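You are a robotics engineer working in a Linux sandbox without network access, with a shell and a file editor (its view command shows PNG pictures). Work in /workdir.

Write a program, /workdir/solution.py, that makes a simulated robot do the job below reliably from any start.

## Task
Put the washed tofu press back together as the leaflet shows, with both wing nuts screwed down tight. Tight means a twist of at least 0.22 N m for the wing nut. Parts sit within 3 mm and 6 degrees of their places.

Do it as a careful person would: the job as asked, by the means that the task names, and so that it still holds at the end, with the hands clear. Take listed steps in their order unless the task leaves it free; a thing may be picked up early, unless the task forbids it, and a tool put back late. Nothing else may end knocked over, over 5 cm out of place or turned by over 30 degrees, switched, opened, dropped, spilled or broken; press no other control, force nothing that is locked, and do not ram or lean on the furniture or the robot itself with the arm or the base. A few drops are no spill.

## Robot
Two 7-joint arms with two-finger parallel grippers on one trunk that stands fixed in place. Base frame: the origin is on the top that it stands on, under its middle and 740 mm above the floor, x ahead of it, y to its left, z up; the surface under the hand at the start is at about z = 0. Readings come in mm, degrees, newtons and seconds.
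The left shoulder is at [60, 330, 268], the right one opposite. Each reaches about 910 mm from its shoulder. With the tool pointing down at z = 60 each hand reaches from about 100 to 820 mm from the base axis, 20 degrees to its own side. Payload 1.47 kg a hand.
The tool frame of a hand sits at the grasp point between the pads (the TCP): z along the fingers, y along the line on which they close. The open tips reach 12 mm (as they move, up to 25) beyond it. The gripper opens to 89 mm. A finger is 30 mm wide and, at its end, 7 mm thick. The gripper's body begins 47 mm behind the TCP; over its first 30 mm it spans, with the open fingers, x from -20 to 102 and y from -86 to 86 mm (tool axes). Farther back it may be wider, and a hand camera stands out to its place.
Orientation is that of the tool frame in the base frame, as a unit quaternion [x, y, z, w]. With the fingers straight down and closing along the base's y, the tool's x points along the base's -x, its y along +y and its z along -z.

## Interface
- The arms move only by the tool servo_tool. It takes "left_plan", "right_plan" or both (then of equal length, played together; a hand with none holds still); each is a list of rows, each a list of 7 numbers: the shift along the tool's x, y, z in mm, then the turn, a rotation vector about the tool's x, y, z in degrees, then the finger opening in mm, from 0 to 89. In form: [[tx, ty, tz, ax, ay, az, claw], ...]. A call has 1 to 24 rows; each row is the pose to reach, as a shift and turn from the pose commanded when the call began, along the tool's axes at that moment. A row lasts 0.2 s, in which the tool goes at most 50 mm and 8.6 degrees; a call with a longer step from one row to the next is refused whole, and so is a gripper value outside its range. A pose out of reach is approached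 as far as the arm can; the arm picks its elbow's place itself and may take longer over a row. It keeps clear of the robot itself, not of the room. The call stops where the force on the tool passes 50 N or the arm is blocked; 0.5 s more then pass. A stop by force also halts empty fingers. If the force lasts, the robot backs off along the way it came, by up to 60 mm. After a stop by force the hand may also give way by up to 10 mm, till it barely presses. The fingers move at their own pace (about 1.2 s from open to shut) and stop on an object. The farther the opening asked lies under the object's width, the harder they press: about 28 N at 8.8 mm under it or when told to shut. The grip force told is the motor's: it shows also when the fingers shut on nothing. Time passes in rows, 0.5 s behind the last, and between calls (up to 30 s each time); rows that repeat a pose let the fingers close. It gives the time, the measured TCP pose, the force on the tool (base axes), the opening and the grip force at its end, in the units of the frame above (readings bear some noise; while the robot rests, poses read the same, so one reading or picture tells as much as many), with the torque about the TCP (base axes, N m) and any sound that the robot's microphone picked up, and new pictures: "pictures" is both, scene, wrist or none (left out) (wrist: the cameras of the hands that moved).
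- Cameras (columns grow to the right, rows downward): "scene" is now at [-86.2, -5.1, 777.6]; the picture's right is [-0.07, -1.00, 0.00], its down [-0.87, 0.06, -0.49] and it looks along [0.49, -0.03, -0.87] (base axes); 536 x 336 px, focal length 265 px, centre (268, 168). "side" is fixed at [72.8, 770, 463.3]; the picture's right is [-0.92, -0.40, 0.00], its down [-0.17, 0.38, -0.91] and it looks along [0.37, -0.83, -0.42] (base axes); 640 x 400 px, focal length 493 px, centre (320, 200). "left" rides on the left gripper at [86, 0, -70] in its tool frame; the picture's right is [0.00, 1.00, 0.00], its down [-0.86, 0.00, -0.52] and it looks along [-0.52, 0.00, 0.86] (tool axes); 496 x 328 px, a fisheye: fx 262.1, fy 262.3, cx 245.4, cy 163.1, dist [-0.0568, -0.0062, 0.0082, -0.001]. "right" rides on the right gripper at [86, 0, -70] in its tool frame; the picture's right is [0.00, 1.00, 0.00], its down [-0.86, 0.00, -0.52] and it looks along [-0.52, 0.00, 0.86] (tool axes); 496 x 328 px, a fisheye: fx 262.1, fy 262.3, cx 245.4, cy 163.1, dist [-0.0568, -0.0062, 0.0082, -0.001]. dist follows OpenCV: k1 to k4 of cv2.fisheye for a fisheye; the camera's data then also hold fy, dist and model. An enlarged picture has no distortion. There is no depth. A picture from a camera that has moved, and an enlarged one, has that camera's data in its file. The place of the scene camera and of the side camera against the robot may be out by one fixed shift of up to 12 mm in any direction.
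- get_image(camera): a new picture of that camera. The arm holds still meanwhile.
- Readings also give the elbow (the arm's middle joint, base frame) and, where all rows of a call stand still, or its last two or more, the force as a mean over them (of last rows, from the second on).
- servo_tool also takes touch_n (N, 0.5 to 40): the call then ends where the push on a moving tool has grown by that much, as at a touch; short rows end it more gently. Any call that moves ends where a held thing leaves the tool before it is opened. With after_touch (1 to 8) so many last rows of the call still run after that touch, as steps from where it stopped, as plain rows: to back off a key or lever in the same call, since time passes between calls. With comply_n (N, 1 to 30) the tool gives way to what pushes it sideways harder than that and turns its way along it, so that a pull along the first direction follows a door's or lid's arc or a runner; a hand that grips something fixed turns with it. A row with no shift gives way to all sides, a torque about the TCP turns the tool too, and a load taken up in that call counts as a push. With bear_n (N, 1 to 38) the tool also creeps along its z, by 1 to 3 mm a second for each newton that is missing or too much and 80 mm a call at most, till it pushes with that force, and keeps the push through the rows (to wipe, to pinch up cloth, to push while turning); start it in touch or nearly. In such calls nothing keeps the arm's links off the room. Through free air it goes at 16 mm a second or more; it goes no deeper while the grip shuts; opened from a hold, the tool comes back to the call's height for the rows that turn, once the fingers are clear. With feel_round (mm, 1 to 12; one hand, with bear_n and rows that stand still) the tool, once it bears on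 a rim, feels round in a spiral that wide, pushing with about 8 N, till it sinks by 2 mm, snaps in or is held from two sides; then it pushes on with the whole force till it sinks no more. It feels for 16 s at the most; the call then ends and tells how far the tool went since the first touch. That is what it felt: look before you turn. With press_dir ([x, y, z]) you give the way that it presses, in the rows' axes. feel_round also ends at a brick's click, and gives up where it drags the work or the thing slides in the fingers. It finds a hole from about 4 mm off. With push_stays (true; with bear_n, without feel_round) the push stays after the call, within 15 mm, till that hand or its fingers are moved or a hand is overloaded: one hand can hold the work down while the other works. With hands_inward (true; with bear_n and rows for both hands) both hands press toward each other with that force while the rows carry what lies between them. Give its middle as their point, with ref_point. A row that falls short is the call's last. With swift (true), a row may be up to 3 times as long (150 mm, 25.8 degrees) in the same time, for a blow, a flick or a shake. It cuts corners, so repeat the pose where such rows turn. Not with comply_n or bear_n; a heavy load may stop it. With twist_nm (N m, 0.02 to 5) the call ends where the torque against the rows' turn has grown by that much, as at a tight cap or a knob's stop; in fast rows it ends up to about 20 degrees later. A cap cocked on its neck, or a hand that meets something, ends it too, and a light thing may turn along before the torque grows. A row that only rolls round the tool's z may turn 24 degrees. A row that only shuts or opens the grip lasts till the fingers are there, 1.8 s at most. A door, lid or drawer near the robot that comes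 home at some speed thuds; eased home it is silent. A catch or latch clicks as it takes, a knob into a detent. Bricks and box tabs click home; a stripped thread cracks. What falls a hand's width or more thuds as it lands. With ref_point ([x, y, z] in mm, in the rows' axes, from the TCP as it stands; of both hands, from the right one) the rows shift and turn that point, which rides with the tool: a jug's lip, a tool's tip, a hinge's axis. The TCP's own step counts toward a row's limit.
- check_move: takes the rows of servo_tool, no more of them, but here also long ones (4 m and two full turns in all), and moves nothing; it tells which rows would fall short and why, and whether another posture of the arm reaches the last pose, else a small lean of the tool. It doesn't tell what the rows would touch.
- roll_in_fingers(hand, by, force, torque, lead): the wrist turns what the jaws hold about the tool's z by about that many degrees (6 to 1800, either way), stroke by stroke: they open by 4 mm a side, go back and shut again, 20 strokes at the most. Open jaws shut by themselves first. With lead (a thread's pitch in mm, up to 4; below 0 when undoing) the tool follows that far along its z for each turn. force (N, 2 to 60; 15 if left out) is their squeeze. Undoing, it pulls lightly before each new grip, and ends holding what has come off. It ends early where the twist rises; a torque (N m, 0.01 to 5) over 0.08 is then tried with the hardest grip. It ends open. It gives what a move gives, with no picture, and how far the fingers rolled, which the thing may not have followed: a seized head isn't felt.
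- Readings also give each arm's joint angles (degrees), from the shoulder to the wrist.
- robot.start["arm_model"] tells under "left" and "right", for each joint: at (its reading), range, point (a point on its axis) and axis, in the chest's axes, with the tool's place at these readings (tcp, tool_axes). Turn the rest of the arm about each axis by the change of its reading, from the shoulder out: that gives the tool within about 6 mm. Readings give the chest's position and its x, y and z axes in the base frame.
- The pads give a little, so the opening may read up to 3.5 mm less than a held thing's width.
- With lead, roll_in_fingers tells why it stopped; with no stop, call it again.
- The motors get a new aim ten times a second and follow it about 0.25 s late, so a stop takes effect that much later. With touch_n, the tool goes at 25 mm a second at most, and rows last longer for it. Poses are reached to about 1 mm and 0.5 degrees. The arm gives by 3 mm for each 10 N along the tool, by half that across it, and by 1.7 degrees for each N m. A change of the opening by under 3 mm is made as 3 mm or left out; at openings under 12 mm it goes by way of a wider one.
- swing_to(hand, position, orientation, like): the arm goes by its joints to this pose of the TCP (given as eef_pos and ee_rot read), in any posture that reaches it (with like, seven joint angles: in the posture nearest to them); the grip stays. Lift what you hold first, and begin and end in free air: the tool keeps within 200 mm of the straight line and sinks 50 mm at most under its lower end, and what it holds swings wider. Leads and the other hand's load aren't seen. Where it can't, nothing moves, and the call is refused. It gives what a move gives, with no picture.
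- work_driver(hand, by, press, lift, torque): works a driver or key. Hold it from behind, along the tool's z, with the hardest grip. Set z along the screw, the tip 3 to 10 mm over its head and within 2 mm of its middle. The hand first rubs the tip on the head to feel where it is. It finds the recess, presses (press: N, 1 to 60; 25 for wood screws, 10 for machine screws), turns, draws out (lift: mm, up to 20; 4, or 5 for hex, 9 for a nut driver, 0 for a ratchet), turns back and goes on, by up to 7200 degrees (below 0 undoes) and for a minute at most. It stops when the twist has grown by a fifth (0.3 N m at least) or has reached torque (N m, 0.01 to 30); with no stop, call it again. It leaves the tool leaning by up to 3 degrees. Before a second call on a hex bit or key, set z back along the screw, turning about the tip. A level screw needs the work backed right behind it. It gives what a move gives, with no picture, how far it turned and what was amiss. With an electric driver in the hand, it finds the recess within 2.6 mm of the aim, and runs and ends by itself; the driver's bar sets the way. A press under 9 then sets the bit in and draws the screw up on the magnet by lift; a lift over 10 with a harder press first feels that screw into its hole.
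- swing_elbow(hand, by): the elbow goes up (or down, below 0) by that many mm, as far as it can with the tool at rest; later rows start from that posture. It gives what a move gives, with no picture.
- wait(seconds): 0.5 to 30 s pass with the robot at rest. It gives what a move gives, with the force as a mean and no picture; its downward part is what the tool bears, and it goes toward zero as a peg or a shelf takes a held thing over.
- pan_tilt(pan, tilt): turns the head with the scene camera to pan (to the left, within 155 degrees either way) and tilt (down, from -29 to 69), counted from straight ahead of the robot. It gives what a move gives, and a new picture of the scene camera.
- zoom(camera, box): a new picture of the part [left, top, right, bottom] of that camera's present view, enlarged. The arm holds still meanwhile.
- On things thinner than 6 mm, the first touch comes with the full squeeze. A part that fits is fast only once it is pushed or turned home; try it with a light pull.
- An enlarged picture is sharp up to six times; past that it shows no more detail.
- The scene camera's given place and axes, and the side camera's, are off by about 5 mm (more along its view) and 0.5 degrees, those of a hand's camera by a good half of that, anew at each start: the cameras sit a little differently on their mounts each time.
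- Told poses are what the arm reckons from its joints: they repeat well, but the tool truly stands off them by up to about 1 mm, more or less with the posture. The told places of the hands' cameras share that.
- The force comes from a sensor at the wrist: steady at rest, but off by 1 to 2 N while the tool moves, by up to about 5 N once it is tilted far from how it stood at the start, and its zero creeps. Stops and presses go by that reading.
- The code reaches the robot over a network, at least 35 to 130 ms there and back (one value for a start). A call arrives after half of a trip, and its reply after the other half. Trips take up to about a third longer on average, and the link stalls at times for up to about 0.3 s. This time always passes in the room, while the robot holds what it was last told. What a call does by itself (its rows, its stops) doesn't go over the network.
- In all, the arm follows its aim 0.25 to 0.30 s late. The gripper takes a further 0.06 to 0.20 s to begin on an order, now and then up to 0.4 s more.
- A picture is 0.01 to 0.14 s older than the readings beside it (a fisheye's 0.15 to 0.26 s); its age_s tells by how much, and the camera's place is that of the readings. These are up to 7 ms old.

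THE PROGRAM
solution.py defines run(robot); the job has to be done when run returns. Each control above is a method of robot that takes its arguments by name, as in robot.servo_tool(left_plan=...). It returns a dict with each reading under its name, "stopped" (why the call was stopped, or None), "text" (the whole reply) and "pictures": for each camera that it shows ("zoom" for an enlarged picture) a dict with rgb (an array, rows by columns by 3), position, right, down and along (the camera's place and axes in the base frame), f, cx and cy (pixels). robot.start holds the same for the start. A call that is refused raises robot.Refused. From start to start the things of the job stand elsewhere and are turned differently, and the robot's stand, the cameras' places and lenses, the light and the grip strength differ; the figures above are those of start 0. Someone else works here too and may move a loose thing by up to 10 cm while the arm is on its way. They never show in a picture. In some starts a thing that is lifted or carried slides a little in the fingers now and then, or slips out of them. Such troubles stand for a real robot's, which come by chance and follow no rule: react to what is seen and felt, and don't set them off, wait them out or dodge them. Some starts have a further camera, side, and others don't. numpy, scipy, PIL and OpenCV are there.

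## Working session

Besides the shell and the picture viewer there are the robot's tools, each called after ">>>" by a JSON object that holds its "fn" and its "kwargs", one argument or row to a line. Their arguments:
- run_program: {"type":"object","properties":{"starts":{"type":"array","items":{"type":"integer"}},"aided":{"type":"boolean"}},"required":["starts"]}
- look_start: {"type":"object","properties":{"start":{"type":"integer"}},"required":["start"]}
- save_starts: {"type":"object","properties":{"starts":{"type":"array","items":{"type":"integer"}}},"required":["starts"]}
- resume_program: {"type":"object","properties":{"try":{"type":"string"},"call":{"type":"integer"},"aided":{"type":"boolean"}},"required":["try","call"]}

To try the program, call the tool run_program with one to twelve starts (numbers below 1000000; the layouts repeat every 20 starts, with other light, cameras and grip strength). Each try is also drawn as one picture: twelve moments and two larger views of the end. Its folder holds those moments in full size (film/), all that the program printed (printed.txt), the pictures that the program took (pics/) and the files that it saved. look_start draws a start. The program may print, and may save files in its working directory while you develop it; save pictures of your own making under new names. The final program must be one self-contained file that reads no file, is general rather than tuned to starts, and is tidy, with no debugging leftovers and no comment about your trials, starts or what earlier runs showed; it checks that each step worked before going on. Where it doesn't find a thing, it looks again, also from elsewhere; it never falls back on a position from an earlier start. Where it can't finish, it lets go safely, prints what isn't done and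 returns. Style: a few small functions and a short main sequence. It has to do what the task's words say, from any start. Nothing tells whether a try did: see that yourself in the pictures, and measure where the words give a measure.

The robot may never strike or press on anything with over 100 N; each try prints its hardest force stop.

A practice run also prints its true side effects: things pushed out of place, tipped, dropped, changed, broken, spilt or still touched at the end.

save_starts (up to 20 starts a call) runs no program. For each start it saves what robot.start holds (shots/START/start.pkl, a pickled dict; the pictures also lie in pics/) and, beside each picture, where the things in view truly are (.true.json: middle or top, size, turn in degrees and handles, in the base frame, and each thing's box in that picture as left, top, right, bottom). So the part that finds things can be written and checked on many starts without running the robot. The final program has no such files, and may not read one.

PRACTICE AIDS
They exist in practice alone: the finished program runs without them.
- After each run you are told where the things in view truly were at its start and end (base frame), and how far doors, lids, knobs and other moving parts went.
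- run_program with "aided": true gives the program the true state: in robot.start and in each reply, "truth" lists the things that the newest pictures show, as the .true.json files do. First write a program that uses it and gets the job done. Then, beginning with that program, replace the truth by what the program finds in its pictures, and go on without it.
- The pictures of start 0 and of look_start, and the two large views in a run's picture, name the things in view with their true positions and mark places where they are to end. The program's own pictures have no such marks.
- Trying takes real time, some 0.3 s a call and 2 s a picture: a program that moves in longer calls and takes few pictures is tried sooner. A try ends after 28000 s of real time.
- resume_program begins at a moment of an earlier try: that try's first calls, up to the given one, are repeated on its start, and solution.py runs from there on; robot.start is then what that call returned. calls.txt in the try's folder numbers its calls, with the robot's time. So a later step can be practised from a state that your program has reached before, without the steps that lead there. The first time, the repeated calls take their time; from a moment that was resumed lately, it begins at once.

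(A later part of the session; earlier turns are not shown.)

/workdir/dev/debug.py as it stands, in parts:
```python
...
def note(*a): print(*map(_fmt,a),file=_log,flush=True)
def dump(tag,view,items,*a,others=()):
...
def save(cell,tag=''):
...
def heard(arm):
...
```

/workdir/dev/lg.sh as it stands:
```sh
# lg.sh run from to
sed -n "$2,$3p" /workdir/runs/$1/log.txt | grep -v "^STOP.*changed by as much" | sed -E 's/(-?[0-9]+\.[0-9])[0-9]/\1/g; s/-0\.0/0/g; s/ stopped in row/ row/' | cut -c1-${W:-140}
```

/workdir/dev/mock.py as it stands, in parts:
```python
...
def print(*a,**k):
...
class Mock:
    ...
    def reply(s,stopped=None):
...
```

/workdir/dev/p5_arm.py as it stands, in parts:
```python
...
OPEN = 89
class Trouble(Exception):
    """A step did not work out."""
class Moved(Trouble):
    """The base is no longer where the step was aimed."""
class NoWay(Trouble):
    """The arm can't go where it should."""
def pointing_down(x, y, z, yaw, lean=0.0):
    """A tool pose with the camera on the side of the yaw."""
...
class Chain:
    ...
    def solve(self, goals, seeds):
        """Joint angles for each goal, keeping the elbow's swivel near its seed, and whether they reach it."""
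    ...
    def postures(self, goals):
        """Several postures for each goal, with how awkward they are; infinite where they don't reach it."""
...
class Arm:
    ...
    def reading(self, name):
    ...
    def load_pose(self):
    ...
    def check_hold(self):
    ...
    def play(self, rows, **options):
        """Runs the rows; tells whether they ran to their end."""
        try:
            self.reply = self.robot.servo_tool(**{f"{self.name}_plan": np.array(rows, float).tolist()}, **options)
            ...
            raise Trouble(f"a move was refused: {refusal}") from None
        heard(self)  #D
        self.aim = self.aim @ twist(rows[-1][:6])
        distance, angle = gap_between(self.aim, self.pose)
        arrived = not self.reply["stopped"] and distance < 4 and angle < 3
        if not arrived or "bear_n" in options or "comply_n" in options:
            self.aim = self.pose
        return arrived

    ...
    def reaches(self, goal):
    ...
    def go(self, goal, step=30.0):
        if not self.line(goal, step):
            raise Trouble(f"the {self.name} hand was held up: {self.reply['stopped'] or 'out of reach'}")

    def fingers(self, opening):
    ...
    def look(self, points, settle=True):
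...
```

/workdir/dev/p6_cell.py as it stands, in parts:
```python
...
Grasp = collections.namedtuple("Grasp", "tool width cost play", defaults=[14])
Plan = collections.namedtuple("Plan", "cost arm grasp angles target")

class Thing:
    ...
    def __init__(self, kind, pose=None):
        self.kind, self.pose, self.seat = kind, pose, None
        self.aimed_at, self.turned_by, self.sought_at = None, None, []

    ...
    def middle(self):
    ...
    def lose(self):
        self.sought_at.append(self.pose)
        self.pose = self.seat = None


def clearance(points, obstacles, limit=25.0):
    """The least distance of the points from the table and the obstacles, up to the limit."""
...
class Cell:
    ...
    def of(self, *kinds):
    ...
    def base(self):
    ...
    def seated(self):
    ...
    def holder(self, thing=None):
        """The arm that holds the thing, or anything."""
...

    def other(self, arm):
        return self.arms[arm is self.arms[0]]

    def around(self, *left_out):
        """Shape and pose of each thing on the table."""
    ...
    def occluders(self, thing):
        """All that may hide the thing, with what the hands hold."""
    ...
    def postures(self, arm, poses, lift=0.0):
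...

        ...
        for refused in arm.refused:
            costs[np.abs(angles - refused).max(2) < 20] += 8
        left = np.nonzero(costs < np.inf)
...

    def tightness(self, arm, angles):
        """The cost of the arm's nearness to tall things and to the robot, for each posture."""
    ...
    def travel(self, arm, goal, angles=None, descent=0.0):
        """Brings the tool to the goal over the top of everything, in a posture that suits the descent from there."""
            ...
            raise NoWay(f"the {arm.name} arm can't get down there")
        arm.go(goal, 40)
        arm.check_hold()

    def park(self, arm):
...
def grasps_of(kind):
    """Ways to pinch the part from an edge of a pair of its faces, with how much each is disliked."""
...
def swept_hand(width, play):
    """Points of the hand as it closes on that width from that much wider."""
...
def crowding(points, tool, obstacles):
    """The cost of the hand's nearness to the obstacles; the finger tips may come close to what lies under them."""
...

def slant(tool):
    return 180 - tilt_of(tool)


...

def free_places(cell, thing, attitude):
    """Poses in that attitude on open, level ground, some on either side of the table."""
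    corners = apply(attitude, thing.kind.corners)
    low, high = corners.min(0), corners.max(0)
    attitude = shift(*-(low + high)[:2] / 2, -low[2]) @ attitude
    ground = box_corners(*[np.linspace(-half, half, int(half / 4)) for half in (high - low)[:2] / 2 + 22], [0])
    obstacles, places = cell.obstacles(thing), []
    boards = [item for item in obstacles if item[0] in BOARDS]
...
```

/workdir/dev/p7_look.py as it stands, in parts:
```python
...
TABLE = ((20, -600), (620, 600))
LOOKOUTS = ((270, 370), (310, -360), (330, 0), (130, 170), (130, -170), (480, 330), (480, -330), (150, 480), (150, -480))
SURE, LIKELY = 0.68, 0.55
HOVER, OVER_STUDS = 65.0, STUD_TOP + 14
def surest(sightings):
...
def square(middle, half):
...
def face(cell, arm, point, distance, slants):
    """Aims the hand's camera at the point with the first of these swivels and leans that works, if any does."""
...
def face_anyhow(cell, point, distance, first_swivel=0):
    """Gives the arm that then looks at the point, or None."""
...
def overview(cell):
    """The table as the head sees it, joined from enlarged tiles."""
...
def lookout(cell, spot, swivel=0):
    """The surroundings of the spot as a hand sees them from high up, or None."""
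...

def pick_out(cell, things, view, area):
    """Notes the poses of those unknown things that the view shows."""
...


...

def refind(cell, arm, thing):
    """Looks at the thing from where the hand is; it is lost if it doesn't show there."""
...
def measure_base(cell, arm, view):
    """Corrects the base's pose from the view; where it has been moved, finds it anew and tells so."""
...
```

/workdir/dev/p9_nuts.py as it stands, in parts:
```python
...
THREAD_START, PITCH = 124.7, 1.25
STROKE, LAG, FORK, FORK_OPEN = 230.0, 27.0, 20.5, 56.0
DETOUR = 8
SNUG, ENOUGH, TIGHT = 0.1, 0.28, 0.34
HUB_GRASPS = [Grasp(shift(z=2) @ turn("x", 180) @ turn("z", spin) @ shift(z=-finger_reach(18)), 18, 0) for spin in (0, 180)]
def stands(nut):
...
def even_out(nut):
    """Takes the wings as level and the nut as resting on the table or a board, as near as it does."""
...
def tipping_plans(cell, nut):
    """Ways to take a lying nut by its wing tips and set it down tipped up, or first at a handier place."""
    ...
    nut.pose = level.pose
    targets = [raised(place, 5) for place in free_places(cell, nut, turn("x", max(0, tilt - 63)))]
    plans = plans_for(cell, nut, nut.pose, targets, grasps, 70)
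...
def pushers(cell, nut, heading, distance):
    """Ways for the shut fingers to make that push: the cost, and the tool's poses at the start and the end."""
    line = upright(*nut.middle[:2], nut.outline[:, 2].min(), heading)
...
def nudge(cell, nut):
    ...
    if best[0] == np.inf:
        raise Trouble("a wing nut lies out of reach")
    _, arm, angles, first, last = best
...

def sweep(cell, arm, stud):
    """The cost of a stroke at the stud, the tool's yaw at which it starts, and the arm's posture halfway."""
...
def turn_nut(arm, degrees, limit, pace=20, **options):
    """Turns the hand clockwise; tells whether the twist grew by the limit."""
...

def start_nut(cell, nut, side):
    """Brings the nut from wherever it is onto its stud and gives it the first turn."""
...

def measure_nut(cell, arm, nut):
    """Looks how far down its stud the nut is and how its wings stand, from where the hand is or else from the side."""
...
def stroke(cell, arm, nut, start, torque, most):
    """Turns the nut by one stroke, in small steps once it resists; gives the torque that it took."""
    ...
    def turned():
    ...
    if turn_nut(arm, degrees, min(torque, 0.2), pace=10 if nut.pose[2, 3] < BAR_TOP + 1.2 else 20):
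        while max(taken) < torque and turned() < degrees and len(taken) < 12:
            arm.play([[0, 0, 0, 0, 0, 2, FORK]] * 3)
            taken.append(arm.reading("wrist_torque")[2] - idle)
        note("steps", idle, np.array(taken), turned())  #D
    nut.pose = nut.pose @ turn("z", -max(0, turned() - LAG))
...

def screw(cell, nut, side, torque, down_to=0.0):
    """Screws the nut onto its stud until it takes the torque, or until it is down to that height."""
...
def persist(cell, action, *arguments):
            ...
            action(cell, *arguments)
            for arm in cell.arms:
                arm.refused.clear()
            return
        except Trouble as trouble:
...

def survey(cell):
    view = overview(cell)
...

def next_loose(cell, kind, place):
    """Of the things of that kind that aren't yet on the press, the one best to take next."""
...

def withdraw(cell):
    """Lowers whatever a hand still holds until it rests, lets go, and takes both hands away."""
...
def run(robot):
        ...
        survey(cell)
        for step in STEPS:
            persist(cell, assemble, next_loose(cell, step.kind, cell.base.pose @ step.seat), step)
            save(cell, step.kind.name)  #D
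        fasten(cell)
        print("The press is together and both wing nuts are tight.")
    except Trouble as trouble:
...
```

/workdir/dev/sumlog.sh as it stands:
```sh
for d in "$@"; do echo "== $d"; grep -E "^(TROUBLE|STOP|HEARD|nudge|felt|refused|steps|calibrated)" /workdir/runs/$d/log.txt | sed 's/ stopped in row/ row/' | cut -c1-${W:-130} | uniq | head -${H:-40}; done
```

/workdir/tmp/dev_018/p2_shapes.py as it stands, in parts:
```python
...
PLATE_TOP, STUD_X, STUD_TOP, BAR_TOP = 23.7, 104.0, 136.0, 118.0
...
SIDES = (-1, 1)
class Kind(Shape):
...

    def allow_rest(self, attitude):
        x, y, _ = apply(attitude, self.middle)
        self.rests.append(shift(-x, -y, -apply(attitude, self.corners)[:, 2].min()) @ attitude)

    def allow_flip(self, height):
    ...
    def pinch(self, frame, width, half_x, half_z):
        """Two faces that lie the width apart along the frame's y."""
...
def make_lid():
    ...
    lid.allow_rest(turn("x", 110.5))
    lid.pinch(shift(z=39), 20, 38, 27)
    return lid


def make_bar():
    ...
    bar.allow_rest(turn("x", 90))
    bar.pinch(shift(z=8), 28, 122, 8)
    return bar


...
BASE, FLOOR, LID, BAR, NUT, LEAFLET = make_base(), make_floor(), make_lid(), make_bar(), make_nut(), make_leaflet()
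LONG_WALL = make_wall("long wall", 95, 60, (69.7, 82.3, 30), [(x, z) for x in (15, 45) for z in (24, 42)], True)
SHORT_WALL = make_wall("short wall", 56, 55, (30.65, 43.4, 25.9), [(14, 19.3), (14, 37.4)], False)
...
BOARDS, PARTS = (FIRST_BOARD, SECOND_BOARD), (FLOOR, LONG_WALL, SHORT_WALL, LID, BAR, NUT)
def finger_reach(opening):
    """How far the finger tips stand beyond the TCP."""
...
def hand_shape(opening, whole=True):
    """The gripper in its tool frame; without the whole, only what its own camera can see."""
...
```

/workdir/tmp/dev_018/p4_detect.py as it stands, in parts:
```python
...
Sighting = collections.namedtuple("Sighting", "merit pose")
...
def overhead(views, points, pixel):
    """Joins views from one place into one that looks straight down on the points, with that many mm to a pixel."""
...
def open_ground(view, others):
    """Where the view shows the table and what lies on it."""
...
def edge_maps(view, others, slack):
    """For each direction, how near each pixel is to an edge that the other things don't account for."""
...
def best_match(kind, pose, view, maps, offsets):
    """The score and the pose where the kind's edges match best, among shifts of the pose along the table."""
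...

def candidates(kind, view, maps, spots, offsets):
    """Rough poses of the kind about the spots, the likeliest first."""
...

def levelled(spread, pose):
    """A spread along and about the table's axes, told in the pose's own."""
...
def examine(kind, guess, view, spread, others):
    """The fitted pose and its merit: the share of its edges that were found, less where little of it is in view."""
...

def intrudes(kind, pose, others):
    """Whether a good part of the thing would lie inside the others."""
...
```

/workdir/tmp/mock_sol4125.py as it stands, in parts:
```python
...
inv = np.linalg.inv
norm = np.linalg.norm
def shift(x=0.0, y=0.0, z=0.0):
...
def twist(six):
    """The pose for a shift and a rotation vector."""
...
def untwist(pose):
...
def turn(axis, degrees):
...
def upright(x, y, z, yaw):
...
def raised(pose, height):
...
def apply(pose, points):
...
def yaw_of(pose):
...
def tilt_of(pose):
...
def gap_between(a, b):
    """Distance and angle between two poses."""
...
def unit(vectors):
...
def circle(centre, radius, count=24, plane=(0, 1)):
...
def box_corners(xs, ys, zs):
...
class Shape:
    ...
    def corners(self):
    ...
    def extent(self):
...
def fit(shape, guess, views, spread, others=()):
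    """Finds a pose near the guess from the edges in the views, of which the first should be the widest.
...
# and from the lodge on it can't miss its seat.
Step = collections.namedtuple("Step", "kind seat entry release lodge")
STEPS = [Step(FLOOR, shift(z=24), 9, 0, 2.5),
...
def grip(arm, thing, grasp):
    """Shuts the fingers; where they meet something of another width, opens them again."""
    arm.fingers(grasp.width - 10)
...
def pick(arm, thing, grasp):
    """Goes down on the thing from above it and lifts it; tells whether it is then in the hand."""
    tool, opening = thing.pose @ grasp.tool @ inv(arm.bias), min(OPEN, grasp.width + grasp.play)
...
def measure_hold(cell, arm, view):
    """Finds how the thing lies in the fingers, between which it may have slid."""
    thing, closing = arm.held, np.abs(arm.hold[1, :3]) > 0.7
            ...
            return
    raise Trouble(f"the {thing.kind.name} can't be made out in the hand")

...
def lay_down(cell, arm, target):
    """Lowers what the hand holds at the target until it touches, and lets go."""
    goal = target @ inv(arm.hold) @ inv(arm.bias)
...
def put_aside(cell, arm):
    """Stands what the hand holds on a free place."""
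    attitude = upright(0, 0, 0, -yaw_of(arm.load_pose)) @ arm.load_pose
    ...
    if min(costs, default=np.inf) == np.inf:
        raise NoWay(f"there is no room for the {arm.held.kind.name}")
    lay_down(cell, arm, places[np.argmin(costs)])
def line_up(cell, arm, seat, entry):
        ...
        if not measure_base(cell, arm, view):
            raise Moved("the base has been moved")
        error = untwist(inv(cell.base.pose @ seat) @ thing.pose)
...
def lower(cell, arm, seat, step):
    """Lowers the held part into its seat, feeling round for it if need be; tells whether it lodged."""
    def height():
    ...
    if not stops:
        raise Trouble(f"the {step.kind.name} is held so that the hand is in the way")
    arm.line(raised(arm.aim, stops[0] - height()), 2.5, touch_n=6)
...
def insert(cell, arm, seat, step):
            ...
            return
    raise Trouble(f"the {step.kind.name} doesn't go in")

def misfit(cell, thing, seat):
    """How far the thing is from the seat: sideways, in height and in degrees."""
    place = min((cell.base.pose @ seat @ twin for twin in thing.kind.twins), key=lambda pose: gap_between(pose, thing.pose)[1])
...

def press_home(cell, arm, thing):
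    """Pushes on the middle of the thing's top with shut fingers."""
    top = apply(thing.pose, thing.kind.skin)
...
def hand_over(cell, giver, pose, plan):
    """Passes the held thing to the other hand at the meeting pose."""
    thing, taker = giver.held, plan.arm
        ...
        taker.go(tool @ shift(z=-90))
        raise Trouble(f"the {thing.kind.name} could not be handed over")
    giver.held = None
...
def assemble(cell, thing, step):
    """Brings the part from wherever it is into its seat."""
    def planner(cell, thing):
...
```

View /workdir/tmp/a.png

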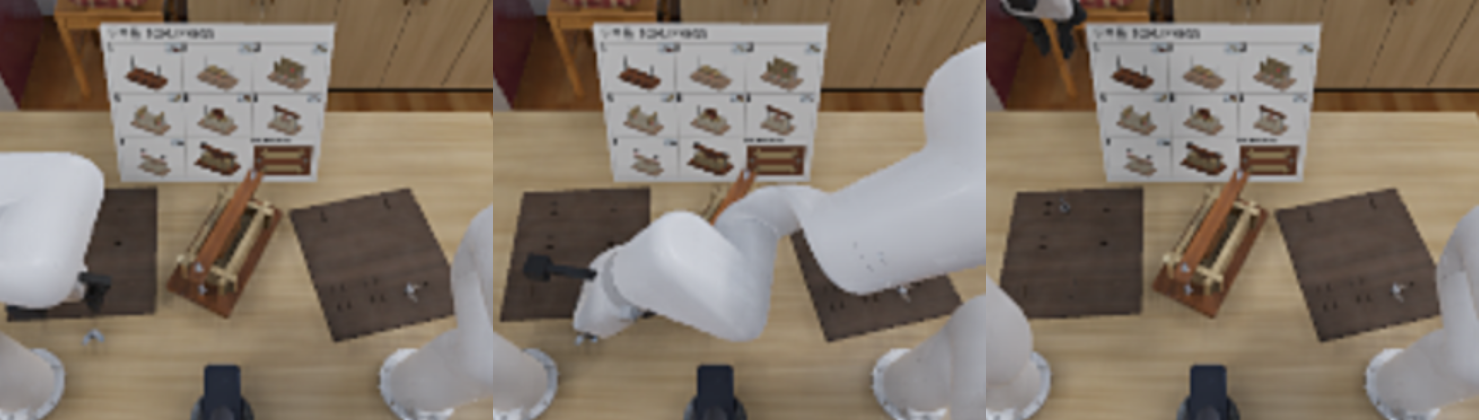

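```bash
cd /workdir/dev; python3 - <<'E'
def rep(s,a,b):
    assert a in s,a; return s.replace(a,b)
# ---- shapes
s=open('p2_shapes.py').read()
s=rep(s,'''    def allow_rest(self, attitude):
        x, y, _ = apply(attitude, self.middle)
        self.rests.append(shift(-x, -y, -apply(attitude, self.corners)[:, 2].min()) @ attitude)
''','''    def grounded(self, attitude):
        """The pose in that attitude with the middle over the origin and the lowest corner at its level."""
        x, y, _ = apply(attitude, self.middle)
        return shift(-x, -y, -apply(attitude, self.corners)[:, 2].min()) @ attitude

    def settled(self, pose):
        """The pose tipped into the nearest of the ways in which the thing can lie."""
        up = max((pose[:3, :3] @ (rest @ twin)[2, :3] for rest in self.rests for twin in self.twins), key=lambda way: way[2])
        righting = unit(np.cross(up, (0, 0, 1))) * np.degrees(np.arccos(min(1, up[2])))
        return (shift(*apply(pose, self.middle)[:2], apply(pose, self.corners)[:, 2].min())
                @ self.grounded(twist([0, 0, 0, *righting]) @ pose))

    def twofold(self, attitude):
        """Whether the thing looks the same after half a turn on the table."""
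        return any((attitude @ twin @ inv(attitude))[2, 2] > 0.99 for twin in self.twins[1:])

    def leanings(self):
        """Ways in which it can lie against other things."""
        tilts = [("x", 22), ("x", 45), ("x", 68), ("y", 18), ("y", 38)]
        return [self.grounded(turn(axis, side * angle) @ rest) for rest in self.rests for axis, angle in tilts
                for side in ((1,) if self.twofold(rest) else SIDES) if angle < 60 or len(self.rests) == 1]

    def allow_rest(self, attitude):
        self.rests.append(self.grounded(attitude))
''')
s=rep(s,'''    lid.pinch(shift(z=39), 20, 38, 27)
''','''    lid.pinch(shift(z=39), 20, 38, 27)
    lid.pinch(shift(z=39) @ turn("z", 90), 79, 10, 27)
''')
s=rep(s,'''    bar.pinch(shift(z=8), 28, 122, 8)
''','''    bar.pinch(shift(z=8), 28, 122, 8)
    bar.pinch(shift(z=8) @ turn("x", 90), 16, 122, 14)
''')
open('p2_shapes.py','w').write(s)
# ---- detect
s=open('p4_detect.py').read()
a=s.index('def candidates'); b=s.index('def levelled')
s=s[:a]+'''def candidates(kind, attitudes, view, maps, spots, offsets):
    """Rough poses of the kind about the spots, the likeliest first."""
    step, found = np.degrees(1.5 * (offsets[1] - offsets[0]) / kind.extent.max()), []
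    for attitude in attitudes:
        yaws = np.arange(-45, 45, step) if kind is LEAFLET else np.arange(0, 180 if kind.twofold(attitude) else 360, step)
        for spot in spots:
            matches = [best_match(kind, upright(*spot, yaw) @ attitude, view, maps, offsets) for yaw in yaws]
            scores = np.array([match.merit for match in matches])
            peaks = (scores >= np.roll(scores, 1)) & (scores >= np.roll(scores, -1))
            found += [match for match, peak in zip(matches, peaks) if peak]
    return sorted(found, key=lambda match: -match.merit)


def metal_spots(view, others, heights):
    """Points at these heights where something small is much bluer than its surroundings."""
    blue = np.uint8(np.clip(500 * (view.smooth[..., 2] + 5) / (view.smooth.sum(2) + 15), 0, 255))
    lifted = cv2.morphologyEx(cv2.GaussianBlur(blue, (0, 0), 1.2), cv2.MORPH_TOPHAT, np.ones((35, 35)))
    metal = cv2.GaussianBlur(np.float32(np.minimum(lifted, 30) * open_ground(view, others)), (0, 0), 8)
    rows, columns = np.nonzero((metal == cv2.dilate(metal, np.ones((31, 31)))) & (metal > 4))
    order, eye = np.argsort(-metal[rows, columns])[:8], view.pose[:3, 3]
    slopes = (np.c_[columns, rows][order] - view.centre) * (1, -1) / view.f
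    return [np.r_[eye[:2] + slope * (eye[2] - z - 9), z] for slope in slopes for z in heights]


'''+s[b:]
a=s.index('def intrudes')
s=s[:a]+'''def plausible(kind, pose, others):
    """Whether the thing would lie on something, with no good part of it inside the others."""
    points = apply(pose, kind.skin)
    depths = [shape.distance(apply(inv(at), points)) + 4 * (shape in BOARDS) for shape, at in others]
    depth = np.min([points[:, 2] + 5] + depths, axis=0)
    return (depth < 2).mean() < 0.35 and depth.min() < (12 if any(shape in BOARDS for shape, _ in others) else 0) + 25 * (points[:, 2].min() < 25)


def locate(kind, view, area, others, askew=False):
    """The best sighting of a thing of that kind whose middle lies in the area, given by two opposite corners.

    If askew, the thing may also lean on the others or lie on top of them.
    """
    low, high = np.array(area, float)
    reach, loose = norm(kind.extent[:2]), kind in PARTS
    heights = (4, 26, 50, 78, 104) if askew else (4,) if kind is NUT else (8 * loose,)
    volume = box_corners(*zip(low - reach, high + reach), (0, 2 * kind.extent[2] + 20 + heights[-1]))
    above = overhead([view], volume, 1.0 if kind is NUT else 1.5)
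    if kind is NUT:
        spots = [spot for spot in metal_spots(above, others, heights) if (spot[:2] > low).all() and (spot[:2] < high).all()]
        maps, offsets, spread = edge_maps(above, others, 1), np.arange(-12, 13, 2.0), np.array([2, 2, 3, 6, 6, 6])
    else:
        spots = list(itertools.product(*(np.arange(start, end, 100) + 50 for start, end in zip(low, high)), heights))
        maps, offsets = edge_maps(above, others, 2), np.arange(-48, 49, 4.0)
        spread = np.array([4, 4, 5, 4, 4, 2.5] if loose else [4, 4, 2, 0.5, 0.5, 2])
    attitudes = kind.rests + (kind.leanings() if askew else [])
    tried, best = [], Sighting(0.0, None)
    for score, guess in candidates(kind, attitudes, above, maps, spots, offsets):
        if len(tried) == (30 if askew else 8):
            break
        if all(max(gap_between(guess @ twin, earlier)) > 12 for earlier in tried for twin in kind.twins):
            tried.append(guess)
            sighting = examine(kind, guess, view, spread * (1, 1, 2, 2, 2, 1) if askew else spread, others)
            if DBG: print('   ', kind.name, round(float(score), 2), round(sighting.merit, 2), sighting.pose[:3, 3].round(), round(yaw_of(sighting.pose)), round(tilt_of(sighting.pose)), plausible(kind, sighting.pose, others))  #D
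            if sighting.merit > best.merit and (not loose or plausible(kind, sighting.pose, others)):
                best = sighting
    return best
DBG = False  #D
'''
s=rep(s,'''depth.min() < (12 if any(shape in BOARDS for shape, _ in others) else 0) + 25 * (points[:, 2].min() < 25)''','''(depth.min() < 8 or points[:, 2].min() < 24)''')
open('p4_detect.py','w').write(s)
# ---- arm
s=open('p5_arm.py').read()
s=rep(s,'''        if not arrived or "bear_n"''','''        if not arrived and not self.reply["stopped"]: note("SHORT", self.name, distance, angle, self.angles, self.reply["text"][:160])  #D
        if not arrived or "bear_n"''')
open('p5_arm.py','w').write(s)
# ---- cell
s=open('p6_cell.py').read()
s=rep(s,'"cost arm grasp angles target")','"cost arm grasp angles target sequel", defaults=[None])')
s=rep(s,"self.aimed_at, self.turned_by, self.sought_at = None, None, []","self.step, self.aimed_at, self.turned_by, self.sought_at = None, None, None, []")
s=rep(s,"self.pose = self.seat = None","self.pose = self.seat = self.step = None")
s=rep(s,"costs[np.abs(angles - refused).max(2) < 20] += 8","costs[np.abs(angles - refused)[..., :6].max(2) < 25] += 10")
a=s.index('def slant'); b=s.index('def free_places')
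s=s[:a]+'''def slant(tools):
    return np.degrees(np.arccos(np.clip(-tools[..., 2, 2], -1, 1)))


def plans_for(cell, thing, start, targets, grasps, steepest=50, breadth=3.5):
    """Ways to take the thing from the start and bring it to one of the targets, the best first."""
    targets, tools = np.reshape(targets, (-1, 4, 4)), np.array([grasp.tool for grasp in grasps])
    first, last = slant(start @ tools), slant(targets[:, None] @ tools)
    costs = ((first / 45) ** 2 + (last / 45) ** 2 + [grasp.cost for grasp in grasps]
             + norm((targets - start)[:, None, :2, 3], axis=2) / 300)
    obstacles, plans = cell.obstacles(thing), []

    @functools.cache
    def taking(index):
        hand = swept_hand(grasps[index].width, grasps[index].play)
        cost = crowding(hand, start @ tools[index], obstacles)
        return cost if cost < np.inf and thing.kind.distance(apply(tools[index], hand)).min() > 3 else np.inf

    pairs = sorted(zip(*np.nonzero((first < 50) & (last < steepest))), key=lambda pair: costs[pair])
    options = ((costs[pair] + taking(pair[1]), costs[pair], grasps[pair[1]], targets[pair[0]])
               for pair in pairs if taking(pair[1]) < np.inf)
    for _ in range(16):
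        batch = list(itertools.islice(options, 120))
        if not batch or plans and batch[0][1] + 7 > plans[0].cost + breadth:
            break
        free = [(cost + crowding(swept_hand(grasp.width, 8), target @ grasp.tool, obstacles), grasp, target)
                for cost, _, grasp, target in batch]
        free = [option for option in free if option[0] < np.inf]
        for arm in cell.arms if free else ():
            angles, there = cell.postures(arm, [start @ grasp.tool for _, grasp, _ in free], 110)
            both = there + cell.postures(arm, [target @ grasp.tool for _, grasp, target in free], 110)[1]
            plans += [Plan(cost + both[k], arm, grasp, angles[k], target)
                      for k, (cost, grasp, target) in enumerate(free) if cost + both[k] < 45]
        plans.sort(key=lambda plan: plan.cost)
    return plans


'''+s[b:]
s=rep(s,'''    corners = apply(attitude, thing.kind.corners)
    low, high = corners.min(0), corners.max(0)
    attitude = shift(*-(low + high)[:2] / 2, -low[2]) @ attitude
    ground = box_corners(*[np.linspace(-half, half, int(half / 4)) for half in (high - low)[:2] / 2 + 22], [0])
''','''    attitude = thing.kind.grounded(attitude)
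    halves = np.abs(apply(attitude, thing.kind.corners)[:, :2]).max(0) + 22
    ground = box_corners(*[np.linspace(-half, half, int(half / 2.5)) for half in halves], [0])
''')
open('p6_cell.py','w').write(s)
# ---- look
s=open('p7_look.py').read()
a=s.index('def pick_out'); b=s.index('def refind')
s=s[:a]+'''def adopt(thing, sighting):
    """Takes the sighting for true, unless it is doubtful or the thing has twice been sought there in vain."""
    merit, pose = sighting
    note("locate", thing.kind.name, merit, *([] if pose is None else [pose[:3, 3], yaw_of(pose), tilt_of(pose)]))  #D
    if merit > SURE and sum(gap_between(pose, earlier)[0] < 15 for earlier in thing.sought_at) < 3:
        thing.pose = pose


def pick_out(cell, things, view, area, askew=False):
    """Notes the poses of those unknown things that the view shows."""
    for thing in things:
        if thing.pose is None:
            adopt(thing, locate(thing.kind, view, area, cell.occluders(thing), askew))
    dump("pick_out", view, cell.around())  #D


def trace(cell, thing, view):
    """Looks for a lost part straight below where it was, and leaning or lying on other things round there."""
    last, others = thing.sought_at[-1], cell.occluders(thing)
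    lowest = apply(last, thing.kind.corners)[:, 2].min()
    sightings = [examine(thing.kind, raised(last, -fall), view, (3, 3, 5, 4, 4, 3), others) for fall in np.arange(0, lowest, 10)]
    sightings = [sighting for sighting in sightings if plausible(thing.kind, sighting.pose, others)]
    adopt(thing, surest(sightings + [locate(thing.kind, view, square(last[:3, 3], 150), others, True)]))
    dump("trace", view, cell.around())  #D


def seek(cell, thing):
    """Looks for the thing from several sides where it was last, then with the head, then from further places."""
    last = [pose[:2, 3] for pose in thing.sought_at[-1:]]
    spots = sorted(np.array(LOOKOUTS), key=lambda spot: sum(norm(spot - place) for place in last))
    looks = [(place, swivel) for place in last for swivel in (0, 100, -100)]
    for count, (spot, swivel) in enumerate(looks + [(None, 0)] + [(spot, swivel) for swivel in (0, 90) for spot in spots]):
        view = lookout(cell, spot, swivel) if spot is not None else None if cell.holder() else overview(cell)
        if view is not None:
            pick_out(cell, [thing], view, TABLE if spot is None else square(spot, 250))
            if thing.pose is None and thing.kind in PARTS and count < len(looks):
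                trace(cell, thing, view)
            elif thing.pose is None and thing.kind in PARTS and spot is not None:
                pick_out(cell, [thing], view, square(spot, 150), swivel > 0)
        if thing.pose is not None:
            return
    raise Trouble(f"the {thing.kind.name} is nowhere to be seen")


'''+s[b:]
s=rep(s,'''            elif thing.pose is None and thing.kind in PARTS and spot is not None:
                pick_out(cell, [thing], view, square(spot, 150), swivel > 0)
''','''            elif thing.kind in PARTS and swivel:
                pick_out(cell, [thing], view, square(spot, 150), True)
''').replace("has twice been sought","has often been sought")
open('p7_look.py','w').write(s)
E
cat > p8_parts.py <<'E'
from p7_look import *
# ---------------------------------------------------------------- getting hold of things

LAY_DOWN, DETOUR = "lay down", 8


def grip(arm, thing, grasp):
    """Shuts the fingers; where they meet something of another width, opens them again."""
    arm.fingers(grasp.width - 10)
    note("grip", arm.gap, arm.reading("force"))  #D
    if abs(arm.gap - grasp.width) > 3.5:
        arm.fingers(grasp.width + grasp.play)
        return False
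    arm.held, arm.hold, arm.width = thing, inv(grasp.tool), arm.gap
    return True


def pick(arm, thing, grasp):
    """Goes down on the thing from above it and lifts it; tells whether it is then in the hand."""
    tool, opening = thing.pose @ grasp.tool @ inv(arm.bias), min(OPEN, grasp.width + grasp.play)
    arm.fingers(opening)
    if arm.line(raised(tool, 8), 5, touch_n=6):
        if thing.kind is NUT:
            arm.line(raised(tool, -5), 1, touch_n=2.5)
            arm.go(raised(arm.aim, finger_reach(grasp.width) - finger_reach(opening) + 0.5))
        else:
            arm.line(tool, 2.5, touch_n=6)
    note("down", str(arm.reply["stopped"])[:18], (arm.pose - tool)[:3, 3])  #D
    taken = arm.pose[2, 3] - tool[2, 3] < 3.5 and grip(arm, thing, grasp)
    arm.line(raised(arm.aim, 15), 5)
    arm.check_hold()
    arm.go(raised(tool, 50))
    return taken


def take(cell, thing, planner):
    """Looks closely at the thing and picks it up by the best of the planner's plans; gives that plan, or None."""
    seen_from, misses = None, 0
    for _ in range(14):
        if thing.pose is None:
            seek(cell, thing)
            seen_from = None
        plans = planner(cell, thing)
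        if not plans:
            arm = face_anyhow(cell, thing.middle, 280) if seen_from is None else None
            if arm is None:
                break
        else:
            arm, grasp, angles = plans[0][1:4]
            note("plan", thing.kind.name, arm.name, plans[0].cost, untwist(grasp.tool), angles, plans[0].sequel is not None)  #D
            try:
                cell.travel(arm, raised(thing.pose @ grasp.tool, HOVER), angles)
                if not arm.reaches(thing.pose @ grasp.tool):
                    raise NoWay("out of reach")
            except NoWay as trouble:
                note("refused", trouble)  #D
                arm.refused.append(angles)
                continue
            if seen_from is not None and gap_between(seen_from, arm.aim)[0] < 25:
                if pick(arm, thing, grasp):
                    thing.sought_at.clear()
                    return plans[0]
                misses += 1
                if misses == 2:
                    arm.refused.append(angles)
                if misses == 4:
                    break
        if arm.opening < OPEN:
            arm.fingers(OPEN)
        refind(cell, arm, thing)
        seen_from = arm.aim
    return None


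def measure_hold(cell, arm, view):
    """Finds how the thing lies in the fingers, between which it may have slid."""
    thing, closing = arm.held, np.abs(arm.hold[1, :3]) > 0.7
    for slide, swivel in ((2.5, 3), (8, 8), (25, 12)):
        spread = np.r_[np.where(closing, 0.6, slide), np.where(closing, swivel, 3 if thing.kind is NUT else 0.7)]
        pose, share, _ = fit(thing.kind, view.tool @ arm.hold, [view], spread, cell.around())
        dump("hold", view, [(thing.kind, pose)], share, untwist(inv(view.tool @ arm.hold) @ pose))  #D
        if share > 0.45:
            arm.hold, thing.pose = inv(view.tool) @ pose, pose
            return
    raise Trouble(f"the {thing.kind.name} can't be made out in the hand")


def let_go(arm):
    thing, thing.pose = arm.held, arm.load_pose
    arm.held = None
    arm.fingers(arm.width + (18 if thing.kind is NUT else 7))
    arm.line(raised(arm.aim, 35), 10)


def lay_down(cell, arm, target):
    """Lowers what the hand holds at the target until it touches, and lets go."""
    thing, goal = arm.held, target @ inv(arm.hold) @ inv(arm.bias)
    cell.travel(arm, raised(goal, 25), descent=25)
    if arm.line(raised(goal, 5), 4, touch_n=4):
        arm.line(raised(goal, -12), 1.2, touch_n=2)
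    let_go(arm)
    thing.pose = thing.kind.settled(target)


def put_aside(cell, arm):
    """Stands what the hand holds on a free place."""
    places = free_places(cell, arm.held, arm.held.kind.settled(arm.load_pose))
    tools = [raised(place, 4) @ inv(arm.hold) for place in places]
    hand = swept_hand(round(arm.width), 8)
    costs = [crowding(hand, tool, cell.obstacles()) for tool in tools] + cell.postures(arm, tools, 110)[1] if tools else []
    if min(costs, default=np.inf) == np.inf:
        raise NoWay(f"there is no room for the {arm.held.kind.name}")
    lay_down(cell, arm, places[np.argmin(costs)])


def shifting_plans(cell, thing, places, grasps, steepest=50):
    """Ways to take the thing and lay it down at one of the places."""
    plans = plans_for(cell, thing, thing.pose, [raised(place, 5) for place in places], grasps, steepest)
    return [plan._replace(target=raised(plan.target, -5), sequel=LAY_DOWN) for plan in plans]


def pushes(cell, thing):
    """Headings and distances by which the thing could be pushed into the open, the best first."""
    obstacles, skin, options = cell.obstacles(thing), apply(raised(thing.pose, 3), thing.kind.skin[::2]), []
    least, feet = clearance(skin, obstacles, 2) - 1.5, np.array([arm.shoulder[:2] for arm in cell.arms] + [(0, 0)])
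    halos = [np.vstack([skin + way * out + (0, 0, up) for out, up in ((9, 0), (17, 0), (25, 0), (50, 60))])
             for way in circle((0, 0, 0), 1, 8)]
    for heading in yaw_of(thing.pose) + np.arange(0, 360, 22.5):
        for distance in range(15, 200, 15):
            move = apply(turn("z", heading), (distance, 0, 0))
            spot = (thing.middle + move)[:2]
            if clearance(skin + move, obstacles, 2) < least or max(*(TABLE[0] - spot), *(spot - TABLE[1])) > -20 - distance / 3:
                break
            blocked = np.mean([clearance(halo + move, obstacles, 1) < 0 for halo in halos])
            cramped = max(0, 190 - norm(feet - spot, axis=1).min()) + max(0, 130 - spot[0])
            options.append((12 * np.sqrt(blocked) + distance / 30 + cramped / 8, heading, distance))
    return sorted(options)


def pushers(cell, thing, heading, distance):
    """Ways for the shut fingers to make that push: the cost, and the tool's poses at the start and the end."""
    line, hand, obstacles = upright(*thing.middle[:2], 0, heading), swept_hand(0, 0), cell.obstacles(thing)
    skin = apply(inv(line) @ thing.pose, thing.kind.skin)
    skin = skin[np.abs(skin[:, 1]) < 20]
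    back = skin[:, 0].min()
    rear = skin[skin[:, 0] < back + 15, 2]
    heights = [rear.min() + lift for lift in (2, 6, 10, 12) if rear.min() + lift < rear.max() - 3]
    leans = [(0, 0, 0)] + [lean for angle in (20, 36) for lean in circle((0, 0, 0), angle, 8)]
    for lean, yaw in itertools.product(leans, (90, -90)):
        tip = twist([0, 0, 0, *lean]) @ pointing_down(0, 0, finger_reach(0), yaw)
        tip = raised(tip, -apply(tip, hand_shape(0).corners)[:, 2].min())
        for height in heights:
            tools = [line @ shift(x, 0, height) @ tip
                     for x in np.linspace(back - 12 - abs(lean[1]) / 3, back + distance - 3, 3 + distance // 25)]
            cost = abs(lean[0]) / 25 + abs(lean[1]) / 15 + (height - rear.min()) / 4
            for tool in [*tools, raised(tools[0], HOVER)]:
                cost += crowding(hand, tool, obstacles) / len(tools) if cost < np.inf else 0
            if cost < np.inf and thing.kind.distance(apply(inv(thing.pose) @ tools[0], hand)).min() > 1.5:
                yield cost, tools[0], tools[-1]
                break


def nudge(cell, thing):
    """Pushes a thing that can't be taken where it lies into the open."""
    best, tried = (np.inf,), set()
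    for cost, heading, distance in pushes(cell, thing):
        if cost + 4 > best[0]:
            break
        ways = [] if heading in tried else list(pushers(cell, thing, heading, distance))
        for arm in cell.arms if ways else ():
            tried.add(heading)
            angles, costs = cell.postures(arm, [first for _, first, _ in ways], 80)
            ends, reached = arm.chain.solve(np.array([last for *_, last in ways]), angles)
            costs += np.where(reached, cell.tightness(arm, ends), np.inf) + [cost + way[0] for way in ways]
            k = costs.argmin()
            best = min(best, (costs[k], arm, angles[k], *ways[k][1:]), key=lambda option: option[0])
    if best[0] == np.inf:
        raise Trouble(f"the {thing.kind.name} lies where it can be neither taken nor pushed")
    _, arm, angles, first, last = best
    note("nudge", thing.kind.name, best[0], arm.name, thing.middle, (last - first)[:2, 3], slant(first), angles)  #D
    arm.fingers(0)
    arm.refused.append(angles)
    cell.travel(arm, raised(first, HOVER), angles)
    if arm.line(raised(first, 30)) and arm.line(first, 4, touch_n=4):
        if arm.line(last, 4, touch_n=5):
            arm.refused.pop()
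        way = (arm.aim - first)[:3, 3] * (1, 1, 0)
        thing.pose = shift(*unit(way) * max(0, norm(way) - 8)) @ thing.pose
        arm.line(shift(*-3 * unit(way)) @ arm.aim)
    arm.line(raised(arm.aim, HOVER))


def meeting(cell, first, second):
    """Where one hand can pass a thing to the other, each leaning to its own side; or None."""
    giver, taker = first.grasp.tool, second.grasp.tool
    hands = [hand_shape(min(OPEN, round(first.grasp.width + play))) for play in (0, 12)]
    comer = apply(inv(giver) @ taker, swept_hand(second.grasp.width, 20))
    if giver[:3, 2] @ taker[:3, 2] > 0.5 or min(hand.distance(comer).min() for hand in hands) < 10:
        return None
    axes = [unit(giver[:3, 2] + taker[:3, 2]), unit(giver[:3, 2] - taker[:3, 2])]
    pose = shift(360, 0, 230)
    pose[:3, :3] = Rotation.align_vectors([(0, 0, -1), (0, -first.arm.side, 0)], axes)[0].as_matrix()
    costs = [cell.postures(plan.arm, [pose @ plan.grasp.tool @ shift(z=-back) for back in (0, 90)])[1] for plan in (first, second)]
    return pose if np.max(costs) < 8 else None


def handover_plans(cell, thing, targets):
    """A plan whose target is a meeting with the other hand and whose sequel is that hand's plan."""
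    grasps = [grasp for grasp in grasps_of(thing.kind) if np.abs(grasp.tool[:3, 2]).max() > 0.99]
    firsts = plans_for(cell, thing, thing.pose, [thing.pose], grasps, breadth=20)
    seconds = [plan for target in targets if firsts for plan in plans_for(cell, thing, target, [target], grasps, breadth=20)]
    pairs = sorted(((first, second) for first in firsts for second in seconds if first.arm is not second.arm
                    and abs(first.grasp.tool[0, 3] - second.grasp.tool[0, 3]) > 45),
                   key=lambda pair: pair[0].cost + pair[1].cost)
    for first, second in pairs[:3000]:
        pose = meeting(cell, first, second)
        if pose is not None:
            return [first._replace(target=pose, sequel=second)]
    return []


def hand_over(cell, giver, pose, plan):
    """Passes the held thing to the other hand at the meeting pose."""
    thing, taker = giver.held, plan.arm
    cell.travel(giver, pose @ inv(giver.hold))
    measure_hold(cell, giver, giver.look(apply(giver.load_pose, thing.kind.corners)))
    taker.fingers(plan.grasp.width + 20)
    cell.travel(taker, thing.pose @ plan.grasp.tool @ shift(z=-90))
    measure_hold(cell, giver, giver.look(thing.outline))
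    tool = thing.pose @ plan.grasp.tool @ inv(taker.bias)
    taker.go(tool @ shift(z=-45))
    if not (taker.line(tool, 4, touch_n=4) and grip(taker, thing, plan.grasp)):
        taker.go(tool @ shift(z=-90))
        raise Trouble(f"the {thing.kind.name} could not be handed over")
    giver.held = None
    giver.fingers(giver.width + 12)
    giver.go(giver.aim @ shift(z=-90))
    taker.check_hold()


def fetch(cell, thing, planner):
    """Gets the thing into a hand, after as much shifting, pushing or passing as that takes; gives the last plan."""
    for _ in range(10):
        plan = take(cell, thing, planner)
        if plan is None:
            if thing.pose is not None:
                nudge(cell, thing)
        elif plan.sequel is None:
            return plan
        elif plan.sequel is LAY_DOWN:
            lay_down(cell, plan.arm, plan.target)
        else:
            hand_over(cell, plan.arm, plan.target, plan.sequel)
            return plan.sequel
    raise Trouble(f"the {thing.kind.name} can't be got hold of")


# ---------------------------------------------------------------- the wooden parts

# Heights over the seat: at the entry a part first meets the others, at the release the hand can go no lower,
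# and from the lodge on it can't miss its seat.
Step = collections.namedtuple("Step", "kind seat entry release lodge")
STEPS = [Step(FLOOR, shift(z=24), 9, 0, 2.5),
         *[Step(LONG_WALL, shift(0, 37 * side, 19), 5, 0, 2.2) for side in SIDES],
         *[Step(SHORT_WALL, upright(76 * side, 0, 24, 90), 55, 19, 23) for side in SIDES],
         Step(LID, shift(z=36), 43, 0, 35),
         Step(BAR, shift(z=BAR_TOP - 16), 35, 0, 26)]


def line_up(cell, arm, seat, entry):
    """Brings the held part to just over its seat, by what the hand's camera shows of both; tells if it got there."""
    thing, height = arm.held, max(OVER_STUDS - seat[2, 3], entry + 20)
    cell.travel(arm, raised(cell.base.pose @ seat @ inv(arm.hold), height), descent=height - entry)
    for _ in range(5):
        view = arm.look(np.vstack([apply(cell.base.pose, BASE.points), apply(arm.load_pose, thing.kind.corners)]))
        measure_hold(cell, arm, arm.look(thing.outline, False) if thing.kind is NUT else view)
        if not measure_base(cell, arm, view):
            raise Moved("the base has been moved")
        error = untwist(inv(cell.base.pose @ seat) @ thing.pose)
        note("error", error)  #D
        if norm(error[:2]) < 0.35 and abs(error[5]) * thing.kind.extent[0] < 25 and abs(error[2]) < entry + 10:
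            break
        goal = raised(cell.base.pose @ seat @ inv(arm.hold), entry + 6) @ inv(view.tool) @ arm.aim
        if not (arm.line(raised(goal, max(error[2] - entry - 6, 4)), 10) and arm.line(goal, 15)):
            arm.check_hold()
            arm.refused.append(arm.angles)
            return False
    return True


def lower(cell, arm, seat, step):
    """Lowers the held part into its seat, feeling round for it if need be; tells whether it lodged."""
    def height():
        return arm.load_pose[2, 3] - (cell.base.pose @ seat)[2, 3]

    hand, goal = swept_hand(round(arm.width), 6), cell.base.pose @ seat @ inv(arm.hold)
    stops = [stop for stop in np.arange(-3, step.lodge) if clearance(apply(raised(goal, max(stop, 0)), hand), cell.obstacles()) > 1]
    if not stops:
        raise Trouble(f"the {step.kind.name} is held so that the hand is in the way")
    arm.line(raised(arm.aim, stops[0] - height()), 2.5, touch_n=6)
    note("lowered", stops[0], str(arm.reply["stopped"])[:18], untwist(inv(cell.base.pose @ seat) @ arm.load_pose))  #D
    arm.check_hold()
    if height() > step.lodge:
        down = (-arm.aim[2, :3]).tolist()
        arm.play([[0, 0, 0, 0, 0, 0, arm.opening]] * 2, bear_n=9, feel_round=3, press_dir=down)
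        note("felt", str(arm.reply["stopped"])[20:60], untwist(inv(cell.base.pose @ seat) @ arm.load_pose))  #D
        arm.check_hold()
    return height() <= step.lodge


def insert(cell, arm, seat, step):
    for _ in range(3):
        if line_up(cell, arm, seat, step.entry) and lower(cell, arm, seat, step):
            return
    raise Trouble(f"the {step.kind.name} doesn't go in")


def misfit(cell, thing, seat):
    """How far the thing is from the seat: sideways, in height and in degrees."""
    place = min((cell.base.pose @ seat @ twin for twin in thing.kind.twins), key=lambda pose: gap_between(pose, thing.pose)[1])
    offset = thing.middle - apply(place, thing.kind.middle)
    return np.array([norm(offset[:2]), offset[2], gap_between(place, thing.pose)[1]])


def sits(cell, arm, thing, seat):
    """Looks whether the thing sits in the seat, first from where the hand is if that is near, then from the sides."""
    arm.fingers(OPEN)
    near, merit = norm((arm.aim - cell.base.pose)[:2, 3]) < 150 and arm.line(raised(arm.aim, 45)), 0
    for swivel in (None, 70, -70):
        if near if swivel is None else face(cell, arm, cell.base.pose[:3, 3], 330, [(swivel, -10), (swivel, 10), (0, 0)]):
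            thing.pose = cell.base.pose @ seat if merit < SURE else thing.pose
            view = arm.look(cell.base.outline)
            if not measure_base(cell, arm, view):
                continue
            merit, thing.pose = surest(examine(thing.kind, raised(cell.base.pose @ seat, lift), view, (2, 2, 3, 2, 2, 2),
                                               cell.occluders(thing)) for lift in (0, 8, 18))
            dump("sits", view, [(thing.kind, thing.pose)], merit, misfit(cell, thing, seat), others=cell.occluders(thing))  #D
            if merit > 0.45 and (np.abs(misfit(cell, thing, seat)) < (2.6, 1.8, 3)).all():
                return True
    if merit < LIKELY:
        thing.lose()
    return False


def press_home(cell, arm, thing):
    """Pushes on the middle of the thing's top with shut fingers."""
    top = apply(thing.pose, thing.kind.skin)
    top = top[norm(top[:, :2] - thing.middle[:2], axis=1) < 14, 2].max()
    tools = [pointing_down(*thing.middle[:2], top + finger_reach(0), yaw_of(thing.pose) + yaw) for yaw in range(0, 360, 90)]
    angles, costs = cell.postures(arm, tools, 60)
    costs += [crowding(swept_hand(0, 0), raised(tool, -3), cell.obstacles(thing)) for tool in tools]
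    note("press_home", thing.kind.name, costs)  #D
    if costs.min() < np.inf:
        tool = tools[costs.argmin()]
        arm.fingers(0)
        cell.travel(arm, raised(tool, 30), angles[costs.argmin()])
        arm.line(raised(tool, -20), 3, touch_n=10)
        arm.go(raised(tool, 35), 10)


def settles(cell, thing, step):
    """Whether the thing is in its seat, or goes there when it is pressed."""
    arm = min(cell.arms, key=lambda arm: norm((arm.aim - cell.base.pose)[:3, 3]))
    for press in (False, True):
        if thing.pose is None or (misfit(cell, thing, step.seat) > (4, step.lodge + 3, 12)).any():
            return False
        if press:
            press_home(cell, arm, thing)
        if sits(cell, arm, thing, step.seat):
            return True
    return False


def assemble(cell, thing, step):
    """Brings the part from wherever it is into its seat."""
    kind, grasps = thing.kind, grasps_of(thing.kind)

    def planner(cell, thing):
        targets = [raised(cell.base.pose @ step.seat @ twin, step.release) for twin in kind.twins]
        leeway = 0.6 * np.degrees(np.arctan2(kind.extent[1], kind.extent[2]))
        righted = (place for twin in kind.twins[::2] for tilt in (0, -leeway, leeway)
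                   for place in free_places(cell, thing, turn("x", tilt) @ twin))
        return (plans_for(cell, thing, thing.pose, targets, grasps)
                or shifting_plans(cell, thing, righted, grasps)
                or handover_plans(cell, thing, targets)
                or shifting_plans(cell, thing, free_places(cell, thing, kind.settled(thing.pose)), grasps))

    if cell.holder(thing) or not settles(cell, thing, step):
        if not cell.holder(thing):
            plan = fetch(cell, thing, planner)
            thing.aimed_at = inv(cell.base.pose) @ raised(plan.target, -step.release)
        arm = cell.holder(thing)
        insert(cell, arm, thing.aimed_at, step)
        let_go(arm)
        if not settles(cell, thing, step):
            raise Trouble(f"the {kind.name} doesn't sit in its place")
    thing.step, thing.seat, thing.pose = step, step.seat, cell.base.pose @ step.seat
E
python3 - <<'E'
def rep(s,a,b):
    assert a in s,a; return s.replace(a,b)
s=open('/workdir/dev/p9_nuts.py').read()
s=rep(s,"DETOUR = 8\n","")
s=rep(s,"SNUG, ENOUGH, TIGHT = 0.1, 0.28, 0.34","SNUG, TIGHT = 0.1, 0.32\nNUT_STEPS = [Step(NUT, shift(side * STUD_X, 0, THREAD_START), STUD_TOP - THREAD_START, 0, 4) for side in SIDES]")
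a=s.index("    targets = [raised(place, 5) for place in free_places(cell, nut, turn(\"x\", max"); b=s.index("def sweep")
s=s[:a]+'''    plans = shifting_plans(cell, nut, free_places(cell, nut, turn("x", max(0, tilt - 63))), grasps, 70)
    if not plans or plans[0].cost > DETOUR + 5:
        places = [place for place in free_places(cell, nut, turn("x", tilt)) if place[0, 2] > 0.4]
        plans += [plan._replace(cost=plan.cost + DETOUR) for plan in shifting_plans(cell, nut, places, grasps)]
    return sorted((plan for plan in plans if plan.cost < 28), key=lambda plan: plan.cost)


'''+s[b:]
a=s.index("def start_nut"); b=s.index("def measure_nut")
s=s[:a]+'''def start_nut(cell, nut, step):
    """Brings the nut from wherever it is onto its stud and gives it the first turn."""
    def planner(cell, nut):
        if not stands(nut):
            return tipping_plans(cell, nut)
        even_out(nut)
        stud = cell.base.pose @ step.seat
        able = [arm for arm in cell.arms if sweep(cell, arm, stud)[0] < np.inf]
        plans = plans_for(cell, nut, nut.pose, [stud @ turn("z", yaw) for yaw in range(0, 360, 60)], HUB_GRASPS)
        return ([plan for plan in plans if plan.arm in able]
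                or shifting_plans(cell, nut, [place for place in free_places(cell, nut, np.eye(4))
                                              if norm((place - nut.pose)[:2, 3]) > 200], HUB_GRASPS))

    if not cell.holder(nut):
        fetch(cell, nut, planner)
    arm = cell.holder(nut)
    yaw = sweep(cell, arm, cell.base.pose @ step.seat)[1] + yaw_of(turn("x", 180) @ arm.hold)
    insert(cell, arm, step.seat @ turn("z", yaw - yaw_of(cell.base.pose)), step)
    turn_nut(arm, STROKE, 0.2, bear_n=3)
    nut.pose = upright(*(cell.base.pose @ step.seat)[:3, 3], yaw_of(arm.load_pose) + LAG)
    nut.step, nut.seat, nut.turned_by, arm.held = step, inv(cell.base.pose) @ nut.pose, arm, None
    arm.fingers(FORK_OPEN)
    measure_nut(cell, arm, nut)


'''+s[b:]
s=rep(s,'''and len(taken) < 12:
            arm.play([[0, 0, 0, 0, 0, 2, FORK]] * 3)
            taken.append(arm.reading("wrist_torque")[2] - idle)
        note("steps", idle, np.array(taken), turned())  #D''','''and len(taken) < 16:
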